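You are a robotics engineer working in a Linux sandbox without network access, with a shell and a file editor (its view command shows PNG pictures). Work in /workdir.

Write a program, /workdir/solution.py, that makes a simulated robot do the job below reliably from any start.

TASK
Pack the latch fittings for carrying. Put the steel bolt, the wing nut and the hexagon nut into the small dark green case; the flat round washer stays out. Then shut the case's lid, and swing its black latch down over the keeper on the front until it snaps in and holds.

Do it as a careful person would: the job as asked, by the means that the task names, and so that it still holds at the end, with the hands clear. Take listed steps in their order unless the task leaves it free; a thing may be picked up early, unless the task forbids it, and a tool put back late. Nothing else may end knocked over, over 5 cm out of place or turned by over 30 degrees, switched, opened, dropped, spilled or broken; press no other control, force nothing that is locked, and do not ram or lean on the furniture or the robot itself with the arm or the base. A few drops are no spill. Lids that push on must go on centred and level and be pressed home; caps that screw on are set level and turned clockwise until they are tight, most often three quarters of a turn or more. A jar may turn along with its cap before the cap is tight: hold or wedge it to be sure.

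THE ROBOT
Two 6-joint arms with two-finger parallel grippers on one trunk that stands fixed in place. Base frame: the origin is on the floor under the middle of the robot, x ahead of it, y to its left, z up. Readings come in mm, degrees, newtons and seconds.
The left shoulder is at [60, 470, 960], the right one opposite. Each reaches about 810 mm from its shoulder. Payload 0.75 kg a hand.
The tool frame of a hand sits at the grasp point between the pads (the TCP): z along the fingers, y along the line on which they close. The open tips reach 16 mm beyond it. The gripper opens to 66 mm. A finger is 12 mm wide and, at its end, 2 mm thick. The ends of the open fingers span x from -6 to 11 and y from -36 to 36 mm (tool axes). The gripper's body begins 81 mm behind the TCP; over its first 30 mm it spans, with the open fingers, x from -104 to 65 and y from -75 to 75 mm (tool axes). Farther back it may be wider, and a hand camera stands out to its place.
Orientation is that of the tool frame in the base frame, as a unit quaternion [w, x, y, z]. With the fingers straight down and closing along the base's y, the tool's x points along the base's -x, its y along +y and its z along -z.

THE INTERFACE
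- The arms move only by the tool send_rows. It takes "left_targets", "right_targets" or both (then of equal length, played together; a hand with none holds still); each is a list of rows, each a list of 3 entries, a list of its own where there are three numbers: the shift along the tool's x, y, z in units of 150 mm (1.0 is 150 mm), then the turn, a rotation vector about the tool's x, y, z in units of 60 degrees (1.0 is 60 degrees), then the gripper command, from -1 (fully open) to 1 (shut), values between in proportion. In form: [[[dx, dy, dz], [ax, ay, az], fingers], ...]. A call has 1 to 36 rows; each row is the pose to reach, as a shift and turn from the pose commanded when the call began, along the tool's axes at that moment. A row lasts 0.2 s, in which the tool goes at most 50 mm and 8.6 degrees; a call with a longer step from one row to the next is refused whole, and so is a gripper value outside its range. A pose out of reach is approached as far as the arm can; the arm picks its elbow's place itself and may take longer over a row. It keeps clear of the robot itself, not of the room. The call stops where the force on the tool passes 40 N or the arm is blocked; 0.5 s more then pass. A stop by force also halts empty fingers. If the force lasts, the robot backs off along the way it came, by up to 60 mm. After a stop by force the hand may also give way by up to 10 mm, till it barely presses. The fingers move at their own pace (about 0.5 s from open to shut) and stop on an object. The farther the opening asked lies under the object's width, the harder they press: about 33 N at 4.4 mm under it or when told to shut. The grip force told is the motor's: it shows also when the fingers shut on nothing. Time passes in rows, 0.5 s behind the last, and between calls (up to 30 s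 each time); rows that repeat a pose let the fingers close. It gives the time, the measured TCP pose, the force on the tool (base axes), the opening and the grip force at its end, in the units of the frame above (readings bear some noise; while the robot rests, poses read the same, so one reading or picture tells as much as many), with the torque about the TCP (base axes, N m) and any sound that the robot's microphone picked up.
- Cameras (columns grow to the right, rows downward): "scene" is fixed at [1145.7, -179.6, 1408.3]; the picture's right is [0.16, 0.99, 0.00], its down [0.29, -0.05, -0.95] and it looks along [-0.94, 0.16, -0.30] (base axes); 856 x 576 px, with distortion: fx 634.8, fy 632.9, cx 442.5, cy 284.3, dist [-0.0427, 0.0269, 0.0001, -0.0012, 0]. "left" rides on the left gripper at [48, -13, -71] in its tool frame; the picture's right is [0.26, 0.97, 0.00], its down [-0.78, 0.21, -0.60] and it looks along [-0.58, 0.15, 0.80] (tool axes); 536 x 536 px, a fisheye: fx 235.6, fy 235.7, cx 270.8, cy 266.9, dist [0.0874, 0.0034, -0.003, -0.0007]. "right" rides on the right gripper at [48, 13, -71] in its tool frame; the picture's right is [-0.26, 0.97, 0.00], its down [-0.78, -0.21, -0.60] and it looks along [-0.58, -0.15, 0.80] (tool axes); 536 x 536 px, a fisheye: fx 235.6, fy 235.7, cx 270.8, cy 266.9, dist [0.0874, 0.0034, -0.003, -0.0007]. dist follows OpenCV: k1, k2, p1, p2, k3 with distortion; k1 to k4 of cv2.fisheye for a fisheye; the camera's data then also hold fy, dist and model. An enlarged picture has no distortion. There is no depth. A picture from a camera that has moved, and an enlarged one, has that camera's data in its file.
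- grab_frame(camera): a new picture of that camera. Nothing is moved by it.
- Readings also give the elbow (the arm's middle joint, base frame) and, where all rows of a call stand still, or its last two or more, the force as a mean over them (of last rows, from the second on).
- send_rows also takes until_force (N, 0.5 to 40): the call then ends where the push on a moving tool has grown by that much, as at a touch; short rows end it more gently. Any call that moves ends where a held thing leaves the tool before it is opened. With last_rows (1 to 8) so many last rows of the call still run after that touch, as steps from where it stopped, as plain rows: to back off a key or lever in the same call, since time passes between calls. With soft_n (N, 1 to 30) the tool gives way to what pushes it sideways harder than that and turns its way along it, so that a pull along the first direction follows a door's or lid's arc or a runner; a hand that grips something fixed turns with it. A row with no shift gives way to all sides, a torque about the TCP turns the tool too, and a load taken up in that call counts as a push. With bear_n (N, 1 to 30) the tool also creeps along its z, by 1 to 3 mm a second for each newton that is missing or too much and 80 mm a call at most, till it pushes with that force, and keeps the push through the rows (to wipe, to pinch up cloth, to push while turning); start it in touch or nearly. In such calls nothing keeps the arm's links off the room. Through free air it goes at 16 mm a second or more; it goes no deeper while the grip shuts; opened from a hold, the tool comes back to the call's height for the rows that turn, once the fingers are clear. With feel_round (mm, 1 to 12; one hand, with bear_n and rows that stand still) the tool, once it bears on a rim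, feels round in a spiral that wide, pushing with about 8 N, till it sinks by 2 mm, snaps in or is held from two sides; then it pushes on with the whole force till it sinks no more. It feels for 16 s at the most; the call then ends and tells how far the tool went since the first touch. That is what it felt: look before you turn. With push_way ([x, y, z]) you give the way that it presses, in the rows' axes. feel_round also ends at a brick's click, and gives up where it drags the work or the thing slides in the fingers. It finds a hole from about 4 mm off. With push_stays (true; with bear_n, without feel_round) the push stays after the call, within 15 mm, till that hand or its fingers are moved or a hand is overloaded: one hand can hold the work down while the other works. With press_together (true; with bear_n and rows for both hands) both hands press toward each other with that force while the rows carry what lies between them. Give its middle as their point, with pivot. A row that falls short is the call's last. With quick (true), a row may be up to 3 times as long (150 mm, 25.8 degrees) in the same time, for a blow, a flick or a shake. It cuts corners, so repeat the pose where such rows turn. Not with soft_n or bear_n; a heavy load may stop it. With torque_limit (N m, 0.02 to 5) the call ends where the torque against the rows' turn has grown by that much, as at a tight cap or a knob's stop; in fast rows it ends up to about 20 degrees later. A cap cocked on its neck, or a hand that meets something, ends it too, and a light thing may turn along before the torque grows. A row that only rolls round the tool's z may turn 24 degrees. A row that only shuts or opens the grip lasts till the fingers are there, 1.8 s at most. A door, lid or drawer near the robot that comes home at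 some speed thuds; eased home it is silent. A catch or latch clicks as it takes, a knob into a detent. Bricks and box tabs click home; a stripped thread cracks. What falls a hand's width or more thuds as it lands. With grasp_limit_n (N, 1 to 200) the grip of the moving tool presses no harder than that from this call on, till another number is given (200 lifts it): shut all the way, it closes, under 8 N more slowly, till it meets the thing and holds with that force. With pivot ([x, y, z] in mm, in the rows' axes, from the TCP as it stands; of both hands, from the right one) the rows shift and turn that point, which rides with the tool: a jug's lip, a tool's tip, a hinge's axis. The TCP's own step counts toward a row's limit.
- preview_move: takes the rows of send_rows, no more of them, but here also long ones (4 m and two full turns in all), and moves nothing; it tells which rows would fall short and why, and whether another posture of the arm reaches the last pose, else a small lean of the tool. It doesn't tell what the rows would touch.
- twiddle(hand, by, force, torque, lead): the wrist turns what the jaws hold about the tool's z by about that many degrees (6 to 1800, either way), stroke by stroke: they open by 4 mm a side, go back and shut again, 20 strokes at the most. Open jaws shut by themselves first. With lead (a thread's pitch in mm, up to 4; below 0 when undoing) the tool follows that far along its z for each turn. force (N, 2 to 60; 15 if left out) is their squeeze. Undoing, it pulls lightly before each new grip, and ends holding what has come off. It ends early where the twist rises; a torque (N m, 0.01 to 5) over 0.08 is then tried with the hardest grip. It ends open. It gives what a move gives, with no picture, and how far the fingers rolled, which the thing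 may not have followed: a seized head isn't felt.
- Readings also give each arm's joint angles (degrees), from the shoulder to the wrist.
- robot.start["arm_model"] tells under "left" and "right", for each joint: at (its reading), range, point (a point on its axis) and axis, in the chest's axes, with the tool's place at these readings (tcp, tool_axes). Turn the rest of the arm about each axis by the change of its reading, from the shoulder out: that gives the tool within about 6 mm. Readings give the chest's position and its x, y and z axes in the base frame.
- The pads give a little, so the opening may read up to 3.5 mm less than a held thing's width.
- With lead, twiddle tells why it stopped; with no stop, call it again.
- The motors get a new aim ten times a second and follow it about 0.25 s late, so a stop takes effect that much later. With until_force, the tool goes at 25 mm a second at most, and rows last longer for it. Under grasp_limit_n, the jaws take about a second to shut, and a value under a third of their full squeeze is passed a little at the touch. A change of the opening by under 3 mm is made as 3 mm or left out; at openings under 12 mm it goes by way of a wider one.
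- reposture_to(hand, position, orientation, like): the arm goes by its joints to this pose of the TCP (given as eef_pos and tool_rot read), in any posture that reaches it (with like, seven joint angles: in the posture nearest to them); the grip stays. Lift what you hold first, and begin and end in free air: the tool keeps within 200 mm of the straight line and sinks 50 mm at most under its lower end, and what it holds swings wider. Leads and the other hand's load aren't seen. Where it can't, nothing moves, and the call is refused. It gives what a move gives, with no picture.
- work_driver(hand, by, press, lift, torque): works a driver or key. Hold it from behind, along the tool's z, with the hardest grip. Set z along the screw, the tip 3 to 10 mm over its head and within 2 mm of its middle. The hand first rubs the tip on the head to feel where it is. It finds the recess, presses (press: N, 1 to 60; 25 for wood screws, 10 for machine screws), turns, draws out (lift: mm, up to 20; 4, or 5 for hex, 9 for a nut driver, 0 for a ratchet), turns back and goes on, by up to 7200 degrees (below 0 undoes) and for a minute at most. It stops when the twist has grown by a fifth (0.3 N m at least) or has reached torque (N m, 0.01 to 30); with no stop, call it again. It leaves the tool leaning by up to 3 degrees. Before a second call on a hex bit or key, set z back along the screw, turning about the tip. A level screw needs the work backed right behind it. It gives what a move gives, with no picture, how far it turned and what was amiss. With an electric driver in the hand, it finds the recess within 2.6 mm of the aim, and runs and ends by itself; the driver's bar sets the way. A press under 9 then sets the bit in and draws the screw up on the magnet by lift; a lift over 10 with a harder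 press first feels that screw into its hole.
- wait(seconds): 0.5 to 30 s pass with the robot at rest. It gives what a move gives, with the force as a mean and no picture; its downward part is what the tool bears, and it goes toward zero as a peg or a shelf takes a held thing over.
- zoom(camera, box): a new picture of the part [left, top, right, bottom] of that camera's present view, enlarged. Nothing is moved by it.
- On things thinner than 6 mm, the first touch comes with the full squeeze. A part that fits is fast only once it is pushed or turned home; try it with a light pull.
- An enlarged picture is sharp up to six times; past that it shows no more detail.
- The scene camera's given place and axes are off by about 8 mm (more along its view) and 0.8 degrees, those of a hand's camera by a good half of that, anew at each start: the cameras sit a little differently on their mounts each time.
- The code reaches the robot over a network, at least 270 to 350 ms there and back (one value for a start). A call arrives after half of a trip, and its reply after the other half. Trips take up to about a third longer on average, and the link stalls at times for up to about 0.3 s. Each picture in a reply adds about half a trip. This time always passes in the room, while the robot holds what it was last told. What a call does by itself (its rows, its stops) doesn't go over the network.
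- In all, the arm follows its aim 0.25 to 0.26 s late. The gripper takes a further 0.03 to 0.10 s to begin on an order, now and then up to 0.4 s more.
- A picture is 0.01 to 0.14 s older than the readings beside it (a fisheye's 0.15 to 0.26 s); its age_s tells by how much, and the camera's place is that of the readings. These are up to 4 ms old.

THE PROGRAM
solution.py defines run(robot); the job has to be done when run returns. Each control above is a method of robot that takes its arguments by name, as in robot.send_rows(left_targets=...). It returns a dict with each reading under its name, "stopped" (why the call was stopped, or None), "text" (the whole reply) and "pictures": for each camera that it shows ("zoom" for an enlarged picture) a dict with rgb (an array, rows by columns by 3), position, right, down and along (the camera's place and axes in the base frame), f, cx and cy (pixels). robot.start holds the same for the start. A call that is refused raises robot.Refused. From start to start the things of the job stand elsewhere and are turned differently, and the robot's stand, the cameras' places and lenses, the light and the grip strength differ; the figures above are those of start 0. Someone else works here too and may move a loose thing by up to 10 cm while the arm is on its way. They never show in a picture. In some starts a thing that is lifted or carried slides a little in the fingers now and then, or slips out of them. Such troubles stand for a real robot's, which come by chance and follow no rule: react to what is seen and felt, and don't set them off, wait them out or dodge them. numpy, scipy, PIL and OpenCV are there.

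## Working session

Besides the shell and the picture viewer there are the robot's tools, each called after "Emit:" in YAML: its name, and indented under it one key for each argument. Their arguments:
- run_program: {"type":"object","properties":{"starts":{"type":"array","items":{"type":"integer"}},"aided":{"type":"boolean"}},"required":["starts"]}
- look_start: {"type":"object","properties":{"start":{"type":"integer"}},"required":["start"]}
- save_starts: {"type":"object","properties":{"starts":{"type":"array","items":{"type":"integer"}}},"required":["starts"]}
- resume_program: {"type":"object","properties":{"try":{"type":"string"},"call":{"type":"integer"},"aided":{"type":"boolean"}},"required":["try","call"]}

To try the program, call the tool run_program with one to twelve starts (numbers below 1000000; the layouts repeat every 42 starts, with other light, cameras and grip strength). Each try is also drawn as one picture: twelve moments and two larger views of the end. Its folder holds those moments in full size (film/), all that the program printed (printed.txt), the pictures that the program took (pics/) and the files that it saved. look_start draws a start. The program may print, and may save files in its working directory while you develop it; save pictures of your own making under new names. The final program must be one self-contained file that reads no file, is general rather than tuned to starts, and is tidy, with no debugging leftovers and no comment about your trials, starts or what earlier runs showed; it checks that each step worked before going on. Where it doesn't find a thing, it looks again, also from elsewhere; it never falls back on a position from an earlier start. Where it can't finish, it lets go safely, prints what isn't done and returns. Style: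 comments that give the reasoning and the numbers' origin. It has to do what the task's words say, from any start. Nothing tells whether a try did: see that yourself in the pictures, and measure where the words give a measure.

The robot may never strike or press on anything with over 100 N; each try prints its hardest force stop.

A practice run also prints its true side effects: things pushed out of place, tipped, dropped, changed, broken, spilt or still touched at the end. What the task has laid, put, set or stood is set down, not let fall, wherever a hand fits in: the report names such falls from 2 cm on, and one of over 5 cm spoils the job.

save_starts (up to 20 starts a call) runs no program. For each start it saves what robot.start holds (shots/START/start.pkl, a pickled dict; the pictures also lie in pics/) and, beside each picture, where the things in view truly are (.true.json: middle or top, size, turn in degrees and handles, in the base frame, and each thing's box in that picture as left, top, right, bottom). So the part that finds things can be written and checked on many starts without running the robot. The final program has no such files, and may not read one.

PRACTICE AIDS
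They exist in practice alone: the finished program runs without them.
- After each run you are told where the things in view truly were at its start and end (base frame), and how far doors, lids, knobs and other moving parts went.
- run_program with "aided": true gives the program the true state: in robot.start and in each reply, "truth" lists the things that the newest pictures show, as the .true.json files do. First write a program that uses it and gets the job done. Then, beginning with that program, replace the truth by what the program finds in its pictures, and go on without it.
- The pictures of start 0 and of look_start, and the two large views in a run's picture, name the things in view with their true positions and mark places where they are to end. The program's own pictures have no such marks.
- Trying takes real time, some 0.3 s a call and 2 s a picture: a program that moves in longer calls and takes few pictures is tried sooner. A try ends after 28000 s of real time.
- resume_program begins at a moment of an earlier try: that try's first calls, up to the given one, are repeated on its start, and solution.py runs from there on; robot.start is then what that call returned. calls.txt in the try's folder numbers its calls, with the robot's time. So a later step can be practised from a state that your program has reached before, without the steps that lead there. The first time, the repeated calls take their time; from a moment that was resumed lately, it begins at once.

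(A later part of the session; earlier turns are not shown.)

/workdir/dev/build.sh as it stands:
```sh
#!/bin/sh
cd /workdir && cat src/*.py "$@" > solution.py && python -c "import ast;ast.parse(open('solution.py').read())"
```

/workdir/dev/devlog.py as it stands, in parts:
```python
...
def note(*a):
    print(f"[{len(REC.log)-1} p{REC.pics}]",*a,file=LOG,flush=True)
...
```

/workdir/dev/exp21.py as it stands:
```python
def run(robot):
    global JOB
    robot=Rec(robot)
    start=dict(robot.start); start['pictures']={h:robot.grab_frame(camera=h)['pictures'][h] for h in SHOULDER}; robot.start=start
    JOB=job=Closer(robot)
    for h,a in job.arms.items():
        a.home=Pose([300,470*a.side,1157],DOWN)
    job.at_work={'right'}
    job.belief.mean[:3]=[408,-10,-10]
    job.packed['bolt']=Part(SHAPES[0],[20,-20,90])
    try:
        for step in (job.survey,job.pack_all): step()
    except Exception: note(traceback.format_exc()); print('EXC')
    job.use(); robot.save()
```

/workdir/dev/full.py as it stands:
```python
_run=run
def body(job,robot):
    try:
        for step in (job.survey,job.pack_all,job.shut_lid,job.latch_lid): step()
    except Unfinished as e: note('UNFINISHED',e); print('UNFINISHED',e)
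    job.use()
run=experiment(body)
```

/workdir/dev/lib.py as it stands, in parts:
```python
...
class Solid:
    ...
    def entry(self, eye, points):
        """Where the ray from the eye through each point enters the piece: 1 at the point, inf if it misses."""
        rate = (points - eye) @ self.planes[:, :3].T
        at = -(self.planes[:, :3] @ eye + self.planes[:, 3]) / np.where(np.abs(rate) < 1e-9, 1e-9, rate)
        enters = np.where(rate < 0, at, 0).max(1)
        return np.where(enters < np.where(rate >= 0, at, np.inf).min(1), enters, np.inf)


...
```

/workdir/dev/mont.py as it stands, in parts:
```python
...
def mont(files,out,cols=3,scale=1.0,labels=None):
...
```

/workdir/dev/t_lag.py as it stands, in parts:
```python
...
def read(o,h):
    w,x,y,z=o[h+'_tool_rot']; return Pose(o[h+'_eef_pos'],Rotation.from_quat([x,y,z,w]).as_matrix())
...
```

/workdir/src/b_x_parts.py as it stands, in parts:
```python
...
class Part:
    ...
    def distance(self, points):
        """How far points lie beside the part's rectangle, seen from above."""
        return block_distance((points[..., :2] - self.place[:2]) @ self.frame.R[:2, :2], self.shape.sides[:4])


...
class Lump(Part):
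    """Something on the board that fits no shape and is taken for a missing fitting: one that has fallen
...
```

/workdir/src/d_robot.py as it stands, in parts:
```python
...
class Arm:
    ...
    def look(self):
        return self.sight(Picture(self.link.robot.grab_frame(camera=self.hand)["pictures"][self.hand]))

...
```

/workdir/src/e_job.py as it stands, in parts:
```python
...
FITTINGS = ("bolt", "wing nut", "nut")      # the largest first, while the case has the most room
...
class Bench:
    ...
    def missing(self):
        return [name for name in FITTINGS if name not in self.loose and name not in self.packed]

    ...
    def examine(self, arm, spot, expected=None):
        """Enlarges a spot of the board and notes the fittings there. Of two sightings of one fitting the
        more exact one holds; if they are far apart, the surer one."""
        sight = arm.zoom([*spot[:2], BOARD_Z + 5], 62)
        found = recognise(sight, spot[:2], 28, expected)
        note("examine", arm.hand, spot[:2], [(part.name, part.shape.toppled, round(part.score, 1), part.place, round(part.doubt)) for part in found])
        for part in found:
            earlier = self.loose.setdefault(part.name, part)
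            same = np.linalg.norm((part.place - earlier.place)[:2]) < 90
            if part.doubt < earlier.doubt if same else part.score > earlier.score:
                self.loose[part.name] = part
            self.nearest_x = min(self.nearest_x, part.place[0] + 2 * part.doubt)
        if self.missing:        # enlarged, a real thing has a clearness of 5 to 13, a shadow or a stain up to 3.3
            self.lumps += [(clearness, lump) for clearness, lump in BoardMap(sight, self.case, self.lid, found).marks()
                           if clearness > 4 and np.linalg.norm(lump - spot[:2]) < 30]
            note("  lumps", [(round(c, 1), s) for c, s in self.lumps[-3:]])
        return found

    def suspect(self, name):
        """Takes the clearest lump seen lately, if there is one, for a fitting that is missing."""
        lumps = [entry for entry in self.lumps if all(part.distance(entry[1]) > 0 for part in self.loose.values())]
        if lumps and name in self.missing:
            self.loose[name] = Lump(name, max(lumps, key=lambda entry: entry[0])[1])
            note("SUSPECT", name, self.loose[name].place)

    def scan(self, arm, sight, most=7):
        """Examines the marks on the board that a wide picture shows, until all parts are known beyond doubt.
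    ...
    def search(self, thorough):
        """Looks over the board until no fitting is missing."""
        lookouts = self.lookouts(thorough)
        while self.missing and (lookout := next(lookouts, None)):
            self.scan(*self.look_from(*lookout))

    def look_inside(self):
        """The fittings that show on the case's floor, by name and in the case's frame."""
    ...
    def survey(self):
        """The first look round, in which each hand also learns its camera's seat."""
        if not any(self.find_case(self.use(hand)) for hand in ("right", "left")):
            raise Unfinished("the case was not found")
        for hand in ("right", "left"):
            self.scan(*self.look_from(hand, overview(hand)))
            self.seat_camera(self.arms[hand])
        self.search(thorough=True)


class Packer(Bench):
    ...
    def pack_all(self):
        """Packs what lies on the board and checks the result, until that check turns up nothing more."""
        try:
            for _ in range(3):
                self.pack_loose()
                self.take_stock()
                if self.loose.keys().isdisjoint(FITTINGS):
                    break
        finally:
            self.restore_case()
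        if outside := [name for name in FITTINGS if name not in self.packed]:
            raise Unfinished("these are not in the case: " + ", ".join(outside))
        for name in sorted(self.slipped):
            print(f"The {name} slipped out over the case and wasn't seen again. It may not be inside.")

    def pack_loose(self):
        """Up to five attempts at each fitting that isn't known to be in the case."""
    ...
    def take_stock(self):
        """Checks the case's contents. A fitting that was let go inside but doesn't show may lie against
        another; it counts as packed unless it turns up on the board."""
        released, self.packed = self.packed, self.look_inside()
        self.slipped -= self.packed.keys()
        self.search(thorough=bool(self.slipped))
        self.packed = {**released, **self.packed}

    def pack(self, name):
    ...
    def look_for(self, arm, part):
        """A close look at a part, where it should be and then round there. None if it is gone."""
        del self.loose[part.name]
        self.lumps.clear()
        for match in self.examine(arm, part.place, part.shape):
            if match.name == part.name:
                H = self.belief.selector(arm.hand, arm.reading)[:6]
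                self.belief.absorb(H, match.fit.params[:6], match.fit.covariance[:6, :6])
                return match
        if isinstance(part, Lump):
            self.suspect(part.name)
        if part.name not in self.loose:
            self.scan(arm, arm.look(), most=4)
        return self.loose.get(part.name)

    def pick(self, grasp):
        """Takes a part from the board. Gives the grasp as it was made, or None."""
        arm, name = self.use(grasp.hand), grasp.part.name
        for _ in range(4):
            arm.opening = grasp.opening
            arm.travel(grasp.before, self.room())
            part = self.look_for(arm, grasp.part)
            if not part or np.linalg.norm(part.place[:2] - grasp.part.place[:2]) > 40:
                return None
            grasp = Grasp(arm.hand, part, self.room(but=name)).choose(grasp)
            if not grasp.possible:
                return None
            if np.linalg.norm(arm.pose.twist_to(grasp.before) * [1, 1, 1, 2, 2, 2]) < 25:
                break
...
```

View /workdir/runs/054_start1030/film.png

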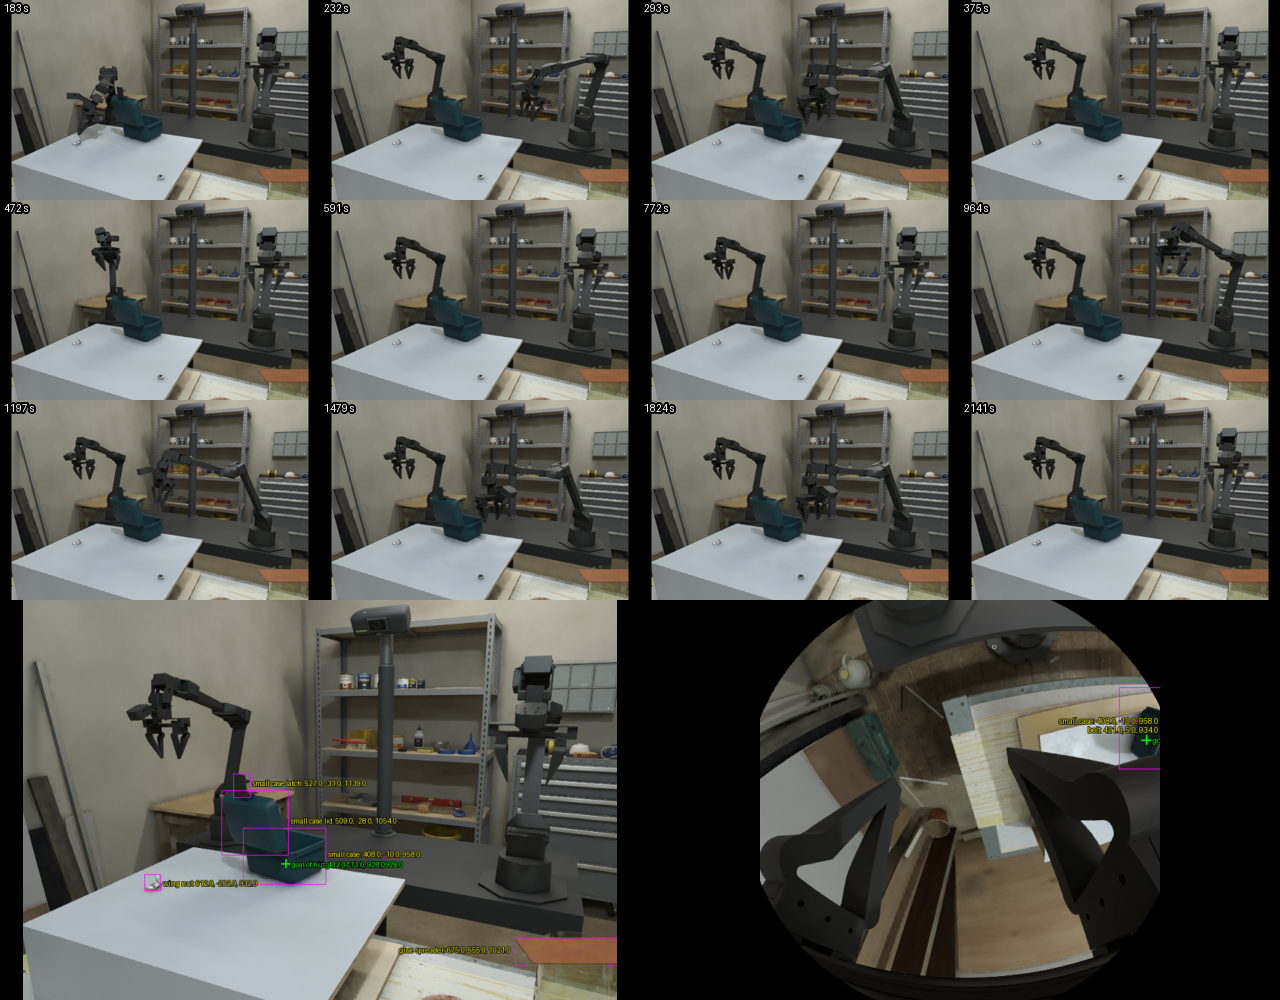

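```bash
cd /workdir && grep -v "\] case\|examine\|lumps" runs/054_start1030/notes.txt | cut -c1-200 | sed 's/array//g' | head -60
```

```text
[13 p10] mount right [-1.8  5.3 -1.3  0.1 -0.3  0. ] 178 182
[23 p17] mount left [ 0.8  1.6  5.7 -0.2 -0.3  0.1] 167 182
[205 p154] SUSPECT wing nut [ 619.5 -206.     0. ]
[205 p154] grasp wing nut right 0.6 [ 24.8 -22.6  -0.1] 39 14
[299 p224] SUSPECT wing nut [ 618. -206.    0.]
[299 p224] grasp wing nut right 0.6 [ 25.1 -22.3   0. ] 39 13
[401 p302] SUSPECT wing nut [ 618. -206.    0.]
[401 p302] grasp wing nut right 0.6 [ 25.1 -22.3   0. ] 39 13
[497 p374] SUSPECT wing nut [ 607.5 -204.5    0. ]
[497 p374] grasp wing nut right 0.6 [-118.3   21.8    0. ] 39 14
[596 p448] SUSPECT wing nut [ 616.5 -206.     0. ]
[596 p448] grasp wing nut right 0.6 [ 26.  -21.9   0. ] 39 12
[603 p454] grasp nut left 2.4 [ -0.1 -38.   -0.3] 38 21
[608 p455]   touch 5 [-0.5  0.2 -0. ] 0.3
[610 p455] gripped nut 15.4
[611 p455] placing 2.7 [31.1  5.8 19.  -2. ] [ 36.    3.8 168.4]
[614 p456]    TRUE nut [675.0, 222.0, 925.0] -> [426.0, -15.0, 1025.0] -22.0 61
[616 p456]   down [1.4 2.  1.2] 15.4
[617 p456] packed nut
[622 p457]    TRUE nut [426.0, -15.0, 1025.0] -> [440.0, -25.0, 933.0] -86.0 90
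[623 p458] inside [('bolt', False, 7.4, ([ 3.8, 16.8]))]
[640 p471] Traceback (most recent call last):
  File "solution.py", line 1959, in run
    for step in (job.survey,job.pack_all): step()
                                           ~~~~^^
  File "solution.py", line 1578, in pack_all
    raise Unfinished("these are not in the case: " + ", ".join(outside))
<run_path>.Unfinished: these are not in the case: wing nut
```

```bash
cd /workdir && grep -A8 "^\[205 .*grasp" runs/054_start1030/notes.txt | cut -c1-200 | sed 's/array//g'; grep -A6 "^\[299 .*grasp" runs/054_start1030/notes.txt | cut -c1-200 | sed 's/array//g'; ls runs/054_start1030/pics | sed -n '300,330p' | tr '\n' ' '
```

```text
[205 p154] grasp wing nut right 0.6 [ 24.8 -22.6  -0.1] 39 14
[207 p155] examine right [ 619.5 -206. ] [('washer', False, 3.3, ([ 598.6, -222. ,   -0.8]), 11)]
[207 p155]   lumps [(7.5, ([ 604.5, -215. ]))]
[209 p157] examine right [624.  43.] []
[209 p157]   lumps [(7.5, ([ 604.5, -215. ]))]
[210 p158] examine right [ 586.5 -272. ] []
[210 p158]   lumps [(7.5, ([ 604.5, -215. ]))]
[211 p159] examine right [621.  70.] []
[211 p159]   lumps [(7.5, ([ 604.5, -215. ]))]
[299 p224] grasp wing nut right 0.6 [ 25.1 -22.3   0. ] 39 13
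[301 p225] examine right [ 618. -206.] []
[301 p225]   lumps [(7.7, ([ 603., -215.]))]
[303 p227] examine right [621.   44.5] []
[303 p227]   lumps [(7.7, ([ 603., -215.]))]
[304 p228] examine right [ 585. -272.] []
[304 p228]   lumps [(7.7, ([ 603., -215.]))]
322_zoom.png 323_zoom.json 323_zoom.png 324_zoom.json 324_zoom.png 325_zoom.json 325_zoom.png 326_zoom.json 326_zoom.png 328_zoom.json 328_zoom.png 329_right.json 329_right.png 330_zoom.json 330_zoom.png 331_zoom.json 331_zoom.png 332_zoom.json 332_zoom.png 333_zoom.json 333_zoom.png 337_left.json 337_left.png 338_zoom.json 338_zoom.png 339_zoom.json 339_zoom.png 340_zoom.json 340_zoom.png 341_zoom.json 341_zoom.png 
```

```bash
cd /workdir && ls runs/054_start1030/pics | grep png | head -14 | tr '\n' ' '; cat dev/mont.py; grep -o "([0-9.]*, array(\[[^]]*\]))" runs/054_start1030/notes.txt | sort | uniq | sed 's/array//' | awk -F'[][]' '{print $2, $1}' | sort -n | tr '\n' ';' | cut -c1-3000
```

```text
098_left.png 099_right.png 101_right.png 104_right.png 105_zoom.png 106_zoom.png 107_zoom.png 108_zoom.png 109_zoom.png 112_right.png 116_left.png 117_zoom.png 118_zoom.png 119_zoom.png import sys,cv2,numpy as np
def mont(files,out,cols=3,scale=1.0,labels=None):
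    ims=[]
    for i,f in enumerate(files):
        im=cv2.imread(f) if isinstance(f,str) else f
        im=cv2.resize(im,None,fx=scale,fy=scale,interpolation=cv2.INTER_AREA if scale<1 else cv2.INTER_CUBIC)
        if labels: cv2.putText(im,str(labels[i]),(5,20),0,0.6,(0,0,255),2)
        ims.append(im)
    h=max(i.shape[0] for i in ims);w=max(i.shape[1] for i in ims)
    rows=(len(ims)+cols-1)//cols
    M=np.zeros((rows*h,cols*w,3),np.uint8)
    for i,im in enumerate(ims):
        M[i//cols*h:i//cols*h+im.shape[0],i%cols*w:i%cols*w+im.shape[1]]=im
    cv2.imwrite(out,M)
-5.6, -4.8, -2.5,  1.4,  0.1,  0.5,  0.9,  0.6,  0.2 (9, (;-5.5, -5.4, -3.2,  1.3,  0. ,  0.5,  0.7,  0.8,  0.2 (9, (;-4.3, -4.6, -2.8,  1.2,  0.3,  0.2,  0.5,  0.7,  0.4 (8, (;-4.1, -0.9,  0.2, -0.8,  1.4,  0.8,  6.2, -3. , -1.1 (1, (;-3.7, -0.8,  0.1, -0. , -0.4,  0.1,  0.5,  0. ,  0.3 (2, (;-3.6,  4.9,  3.6, -0.1,  0.6,  0.2, -0.4,  1.4,  0.1 (3, (;-3.6, -0.2, -0.4,  0.1, -0.4,  0.2,  0.5, -0.1,  0.2 (2, (;-3.4, -0.4, -0.5,  0.1, -0.4,  0.2,  0.4, -0.1,  0.2 (1, (;-3.4, -0.6,  0.5,  0. , -0.4,  0.1,  0.4,  0. ,  0.2 (2, (;-3.2, -2.5,  5.9, -1.3, -0.3,  0.1,  0.4,  1.1, -0.2 (5, (;-3.2, -4.4, -2.8,  1.3,  0.1,  0.2,  0.7,  0.5,  0.2 (7, (;-3.1, -0.1,  0.6,  0. , -0.4,  0.2,  0.4, -0. ,  0.2 (2, (;-3.1, -0.7, -0. ,  0.1, -0.3,  0.1,  0.2, -0.2,  0.2 (1, (;-2.9, -1.1,  5.5,  0.2,  0.6,  0.1, -0.5, -0.6, -0.2 (3, (;-2.8, -3. , -6.8, -1.4, -0.5, -0.5, -1.6, -0.2, -0.2 (10, (;-2.8, -5.4,  1.4, -0.2, -0.4,  0.5, -0.1,  1. ,  0.2 (2, (;-2.1, -5.1,  2.1, -0.5, -0.4, -0. ,  0.6,  1.5, -0.5 (3, (; -1.8,  -3.8,   2.5,  -1.2,   0.3,   0.2, -14.4,   1.4,   3.7 (1, (;-1.7, -1.1,  1.6,  0. , -0.6, -0.1,  0.3,  0.3, -0.2 (1, (;-1.6, -0.7, -5.5, -1.2, -0.2, -0.3, -0.5,  0.4, -0.  (7, (;-1.5, -0.5, -4.6, -1.9, -0.1, -0.3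, -1.3,  1.8, -0.5 (10, (;-1.5, -1.2,  1.6,  0.1, -0.4, -0.1,  0.3,  0.3, -0.1 (0, (;-1.5, -1.2, -6.7, -1.3, -0.2, -0.2, -0.8,  0.3, -0.3 (9, (;-1.4,  1.2, -5. , -0.2,  0.9,  0.6,  0.9, -0.5, -0.7 (3, (;-1.4, -4.7,  1.3, -0.6, -0.3, -0.1,  0.6,  1.4, -0.5 (2, (;-1.3, -2. , -0.5, -0.1, -0.4, -0. ,  0.3,  0.5, -0.3 (0, (;-1. ,  3.4, -1. ,  0.4,  0.4,  0.2, -0.1, -0.4,  0.1 (3, (;-0.9,  0.8, -9.1, -1.6,  0.1, -0.2,  0.5, -0.1, -1.3 (16, (;-0.8, -1.7,  1.3,  0. , -0.5, -0.1,  0.1,  0.4, -0.  (0, (;-0.7,  0.6, -5.2, -1.4, -0.2, -0.1,  0.8,  0.5, -4.  (8, (;-0.6,  0.6, -5.9, -1.4,  0.1, -0.1, -0.2,  0.6, -3.9 (9, (;-0.6,  0.7,  1.3, -0.8, -0.5,  0.2,  0.2, -0.1,  0.  (3, (;-0.5,  1.9, -2.7, -0. ,  0.2,  0.1, -0.1, -0.2, -0.1 (1, (;-0.4,  0.9, -5.7, -1.8,  0. , -0.1, -0.4,  1.3, -0.7 (12, (;-0.4,  1.6, -4.4,  0.3,  0.9, -0.2,  0. , -0.9, -0.  (4, (;-0.4, -5.7, -0.5,  0.2, -1. , -0.2,  1.4,  1.2, -0.2 (3, (;-0.3, -1.1,  0.4,  1. , -0.1,  0.1,  3.2,  3. ,  3.4 (3, (;-0.3, -5.1, -0.2, -0.6, -0.2, -0.1,  0.7,  1.4, -0.7 (3, (;-0.2,  0. , -0.1, -0.4, -0.3, -0. ,  1.8,  7.8, -0.8 (0, (;-0.2,  0.4, -3.2,  0.1,  0.4,  0.1, -0.2, -0.1,  0.  (1, (;-0.2, -0.1, -5.4, -1.8, -0. , -0. , -0.5,  0.4, -0.5 (12, (;-0.1,  2.6,  0.9, -0.7, -0.1, -0.4,  0.1, -0.2,  0.3 (1, (;-0.1, -0.1, -0.2, -0.2, -0.2, -0. ,  1.2,  7.3, -0.6 (0, (; 0. ,  0. , -0. ,  0. ,  0. , -0. , -1. , -1.3,  0.6 (0, (; 0. ,  0. , -0. ,  0. ,  0. , -0. , -1.6, -1.5,  0.6 (0, (; 0. ,  0.1,  0. ,  0. ,  0. , -0. , -0.4, -1.9, -0.1 (0, (; 0. ,  2.6,  0.6, -0.5, -0.1, -0.4,  0.1, -0.2,  0.3 (1, (; 0. , -0. , -1.3, -0.4, -0.2, -0.1,  1.1,  8.3, -0.7 (0, (; 0. , -0.3, -4.8,  0.5, -0.3, -0. ,  4. ,  2.7,  5.2 (3, (; 0. , -0.8, -4.9, -1.5, -0.1,  0.1, -0.5,  0.3, -0.9 (10, (;-0. ,  1.8, -2.1, -0.1,  0.4, -0.2,
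```

```bash
cd /workdir && python -c "
import sys; sys.path.insert(0,'dev')
from mont import mont
import glob
D='runs/054_start1030/pics/'
z=sorted(glob.glob(D+'*_zoom.png'))
print(len(z))
import json
fs=[D+'105_zoom.png',D+'106_zoom.png']
allp=sorted(glob.glob(D+'*.png')); allp=[f for f in allp if 'scene' not in f]
fs+= [allp[155],allp[156],allp[225],allp[226]]
print(fs)
mont(fs,'dev/m0.png',3,0.6,[f[-12:] for f in fs])
"
```

```text
377
['runs/054_start1030/pics/105_zoom.png', 'runs/054_start1030/pics/106_zoom.png', 'runs/054_start1030/pics/329_right.png', 'runs/054_start1030/pics/330_zoom.png', 'runs/054_start1030/pics/429_right.png', 'runs/054_start1030/pics/430_zoom.png']
```

View /workdir/dev/m0.png

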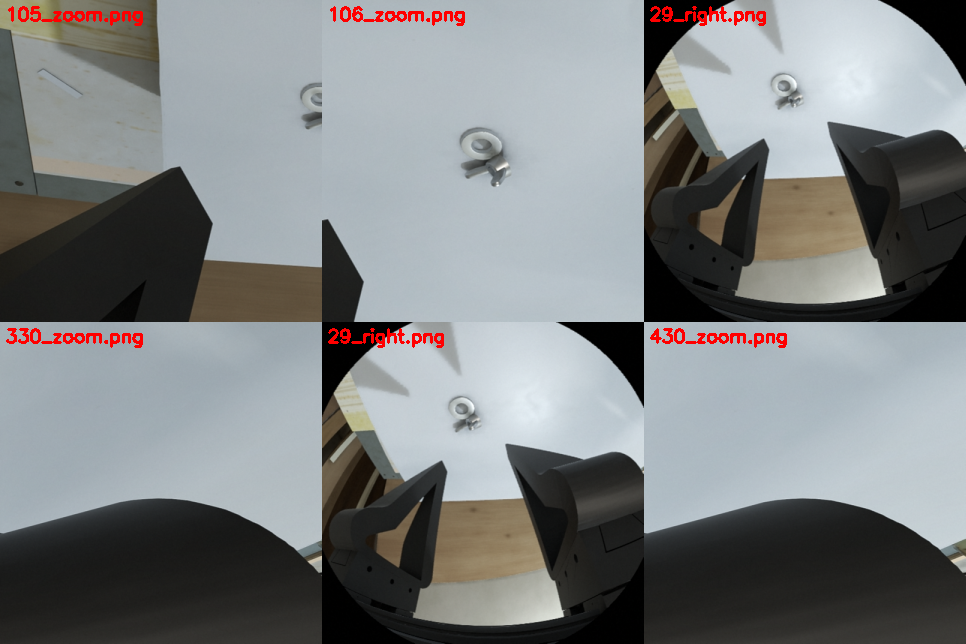

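```bash
cd /workdir && cat > dev/sub.py <<'EOF'
def sub(path, old, new):
    s=open(path).read(); assert s.count(old)==1,(path,old,s.count(old)); open(path,'w').write(s.replace(old,new))
EOF
python - <<'EOF'
import sys; sys.path.insert(0,'/workdir/dev')
from sub import sub
sub('src/e_job.py','''            note("  lumps", [(round(c, 1), s) for c, s in self.lumps[-3:]])
''','')
sub('src/e_job.py','''        lumps = [entry for entry in self.lumps if all(part.distance(entry[1]) > 0 for part in self.loose.values())]
        if lumps and name in self.missing:
            self.loose[name] = Lump(name, max(lumps, key=lambda entry: entry[0])[1])
            note("SUSPECT", name, self.loose[name].place)
''','''        if self.lumps:
            self.loose[name] = Lump(name, max(self.lumps, key=lambda entry: entry[0])[1])
            note("SUSPECT", name, self.loose[name].place, [round(c, 1) for c, _ in self.lumps])
''')
sub('src/e_job.py','''                    self.search(thorough=True)
                    self.suspect(name)
''','''                    self.search(thorough=True)
''')
sub('src/e_job.py','''            for _ in range(3):
                self.pack_loose()
''','''            for _ in range(4):
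                self.pack_loose()
''')
sub('src/e_job.py','''        another; it counts as packed unless it turns up on the board."""
        released, self.packed = self.packed, self.look_inside()
        self.slipped -= self.packed.keys()
        self.search(thorough=bool(self.slipped))
        self.packed = {**released, **self.packed}
''','''        another; it counts as packed unless it turns up on the board. One that is nowhere to be
        recognised may have fallen against something."""
        released, self.packed = self.packed, self.look_inside()
        self.slipped -= self.packed.keys()
        self.lumps.clear()
        self.search(thorough=any(name in self.slipped or name not in released for name in self.missing))
        self.packed = {**released, **self.packed}
        if self.missing and self.loose.keys().isdisjoint(FITTINGS):
            self.suspect(self.missing[0])
''')
sub('src/e_job.py','''        if isinstance(part, Lump):
            self.suspect(part.name)
        if part.name not in self.loose:
            self.scan(arm, arm.look(), most=4)
''','''        if isinstance(part, Lump):
            self.suspect(part.name)
        else:
            self.scan(arm, arm.look(), most=4)
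''')
EOF
sed -i "s/for step in (job.survey,job.pack_all): step()/job.find_case(job.use('right'))\n        for h in ('right','left'): job.scan(*job.look_from(h,overview(h))); job.seat_camera(job.arms[h])\n        job.pack_all()/" dev/exp21.py; dev/build.sh dev/devlog.py dev/exp21.py
```

```text
(no output)
```

Emit:
resume_program:
  try: "037_start1030"
  call: 73
  aided: true

```text
start 1030: the program ran to its end; ended at 989 s after 264 calls; force stops 0; side effects: bit case was pushed out of place; picture: runs/055_start1030/film.png
truly, at the start (base frame, mm): bolt middle [541.0, 174.0, 930.0], turned 42.0 degrees; small case middle [456.0, -83.0, 958.0], turned -94.0 degrees; wing nut middle [639.0, -202.0, 931.0], turned 122.0 degrees; nut middle [675.0, 222.0, 925.0], turned -177.0 degrees; small case lid middle [559.0, -91.0, 1054.0], turned to 105.0 degrees (shut 0.0, open 105.0); small case latch middle [577.0, -92.0, 1139.0], turned to 80.0 degrees (shut 0.0, open 80.0); glue spreader middle [675.0, 555.0, 1021.0], turned -65.0 degrees
truly, at the end (base frame, mm): bolt middle [421.0, 5.0, 934.0], turned -10.0 degrees; small case middle [408.0, -10.0, 958.0], turned -100.0 degrees; wing nut middle [419.0, -12.0, 930.0], turned -5.0 degrees; nut middle [454.0, -17.0, 929.0], turned -31.0 degrees; small case lid middle [509.0, -28.0, 1054.0], turned to 105.0 degrees (shut 0.0, open 105.0); small case latch middle [527.0, -31.0, 1139.0], turned to 80.0 degrees (shut 0.0, open 80.0); glue spreader middle [675.0, 555.0, 1021.0], turned -65.0 degrees
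truly, parts that move: small case lid turns from 0 (shut) to 105 (open) degrees: 105 at the start, 105 to 105 on the way, 105 at the end; small case latch turns from 0 (shut) to 80 (open) degrees: 80 at the start, 80 to 80 on the way, 80 at the end; grinder pad turns from 0 (shut) to 360 (open) degrees: 0 at the start, 0 to 0 on the way, 0 at the end
```

```bash
cd /workdir && grep -v "\] case\|examine.*\[\]$" runs/055_start1030/notes.txt | cut -c1-200 | sed 's/array//g' | grep -A60 "packed nut"
```

```text
[134 p91] packed nut
[139 p92]    TRUE nut [433.0, -13.0, 1025.0] -> [454.0, -17.0, 929.0] -31.0 0
[140 p93] inside [('bolt', False, 7.2, ([ 3.7, 16.6])), ('nut', False, 5.4, ([48.2,  1.7]))]
[155 p104] examine right [ 625.5 -201.5] [('washer', False, 4.2, ([ 605.5, -212.6,   -2.3]), 10)]
[189 p126] examine right [ 616.5 -204.5] [('washer', False, 4.4, ([ 598.8, -214.5,    1.8]), 11)]
[217 p148] examine right [ 621. -206.] [('washer', False, 3.6, ([ 601.7, -212.6,    0.1]), 10)]
[226 p156] examine right [ 616.5 -204.5] [('washer', False, 5.4, ([ 602. , -212.5,   -1.8]), 10)]
[226 p156] SUSPECT wing nut [ 619.5 -201.5    0. ] [5.6, 6.9, 6.8, 6.1, 8.7, 8.4]
[226 p156] grasp wing nut right 0.7 [ 25.8 -23.1  -0.1] 39 13
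[228 p157] examine right [ 619.5 -201.5] [('washer', False, 3.6, ([ 599.4, -218.6,    5.9]), 11)]
[228 p157] SUSPECT wing nut [ 606. -212.    0.] [7.6]
[232 p157]   touch 5 [-3.4 -0.5 -1.8] 3.0
[234 p157] gripped wing nut 11.3
[236 p157] grasp wing nut right 0.7 [ 14.9 -19.2   0. ] 40 12
[238 p158]    TRUE wing nut [612.0, -202.0, 932.0] -> [614.0, -214.0, 926.0] -170.0 112
[238 p158]    TRUE washer [600.0, -210.0, 922.0] -> [595.0, -209.0, 922.0] -87.0 0
[238 p158] examine right [ 606. -212.] [('washer', False, 5.8, ([ 596. , -217.1,    1.3]), 11), ('wing nut', True, 4.7, ([ 613.8, -217.1,   11.7]), 11)]
[240 p159] examine right [ 613.8 -217.1] [('wing nut', True, 5.6, ([ 613.2, -217.5,   10.5]), 11)]
[242 p159]   touch 5 [-3.1  2.8 -5.6] 6.8
[245 p159]   touch 5 [-1.6  0.3  0.8] -0.1
[247 p159] gripped wing nut 7.8
[248 p159] placing 0.7 [37.1  6.4 12.2  2.4] [  3.   -9.8 178.3]
[251 p160]    TRUE wing nut [614.0, -214.0, 926.0] -> [411.0, -17.0, 1030.0] -13.0 82
[257 p160]   down [-0.9 -0.   0.2] 7.6
[258 p160] packed wing nut
[262 p161]    TRUE wing nut [411.0, -17.0, 1030.0] -> [419.0, -12.0, 930.0] -5.0 114
[263 p162] inside [('bolt', False, 6.8, ([ 3.6, 17. ])), ('wing nut', True, 5.8, ([12.2, -3.8])), ('nut', False, 5.7, ([48.4,  2.1]))]
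```

```bash
cd /workdir && dev/build.sh dev/devlog.py dev/full.py
```

```text
(no output)
```

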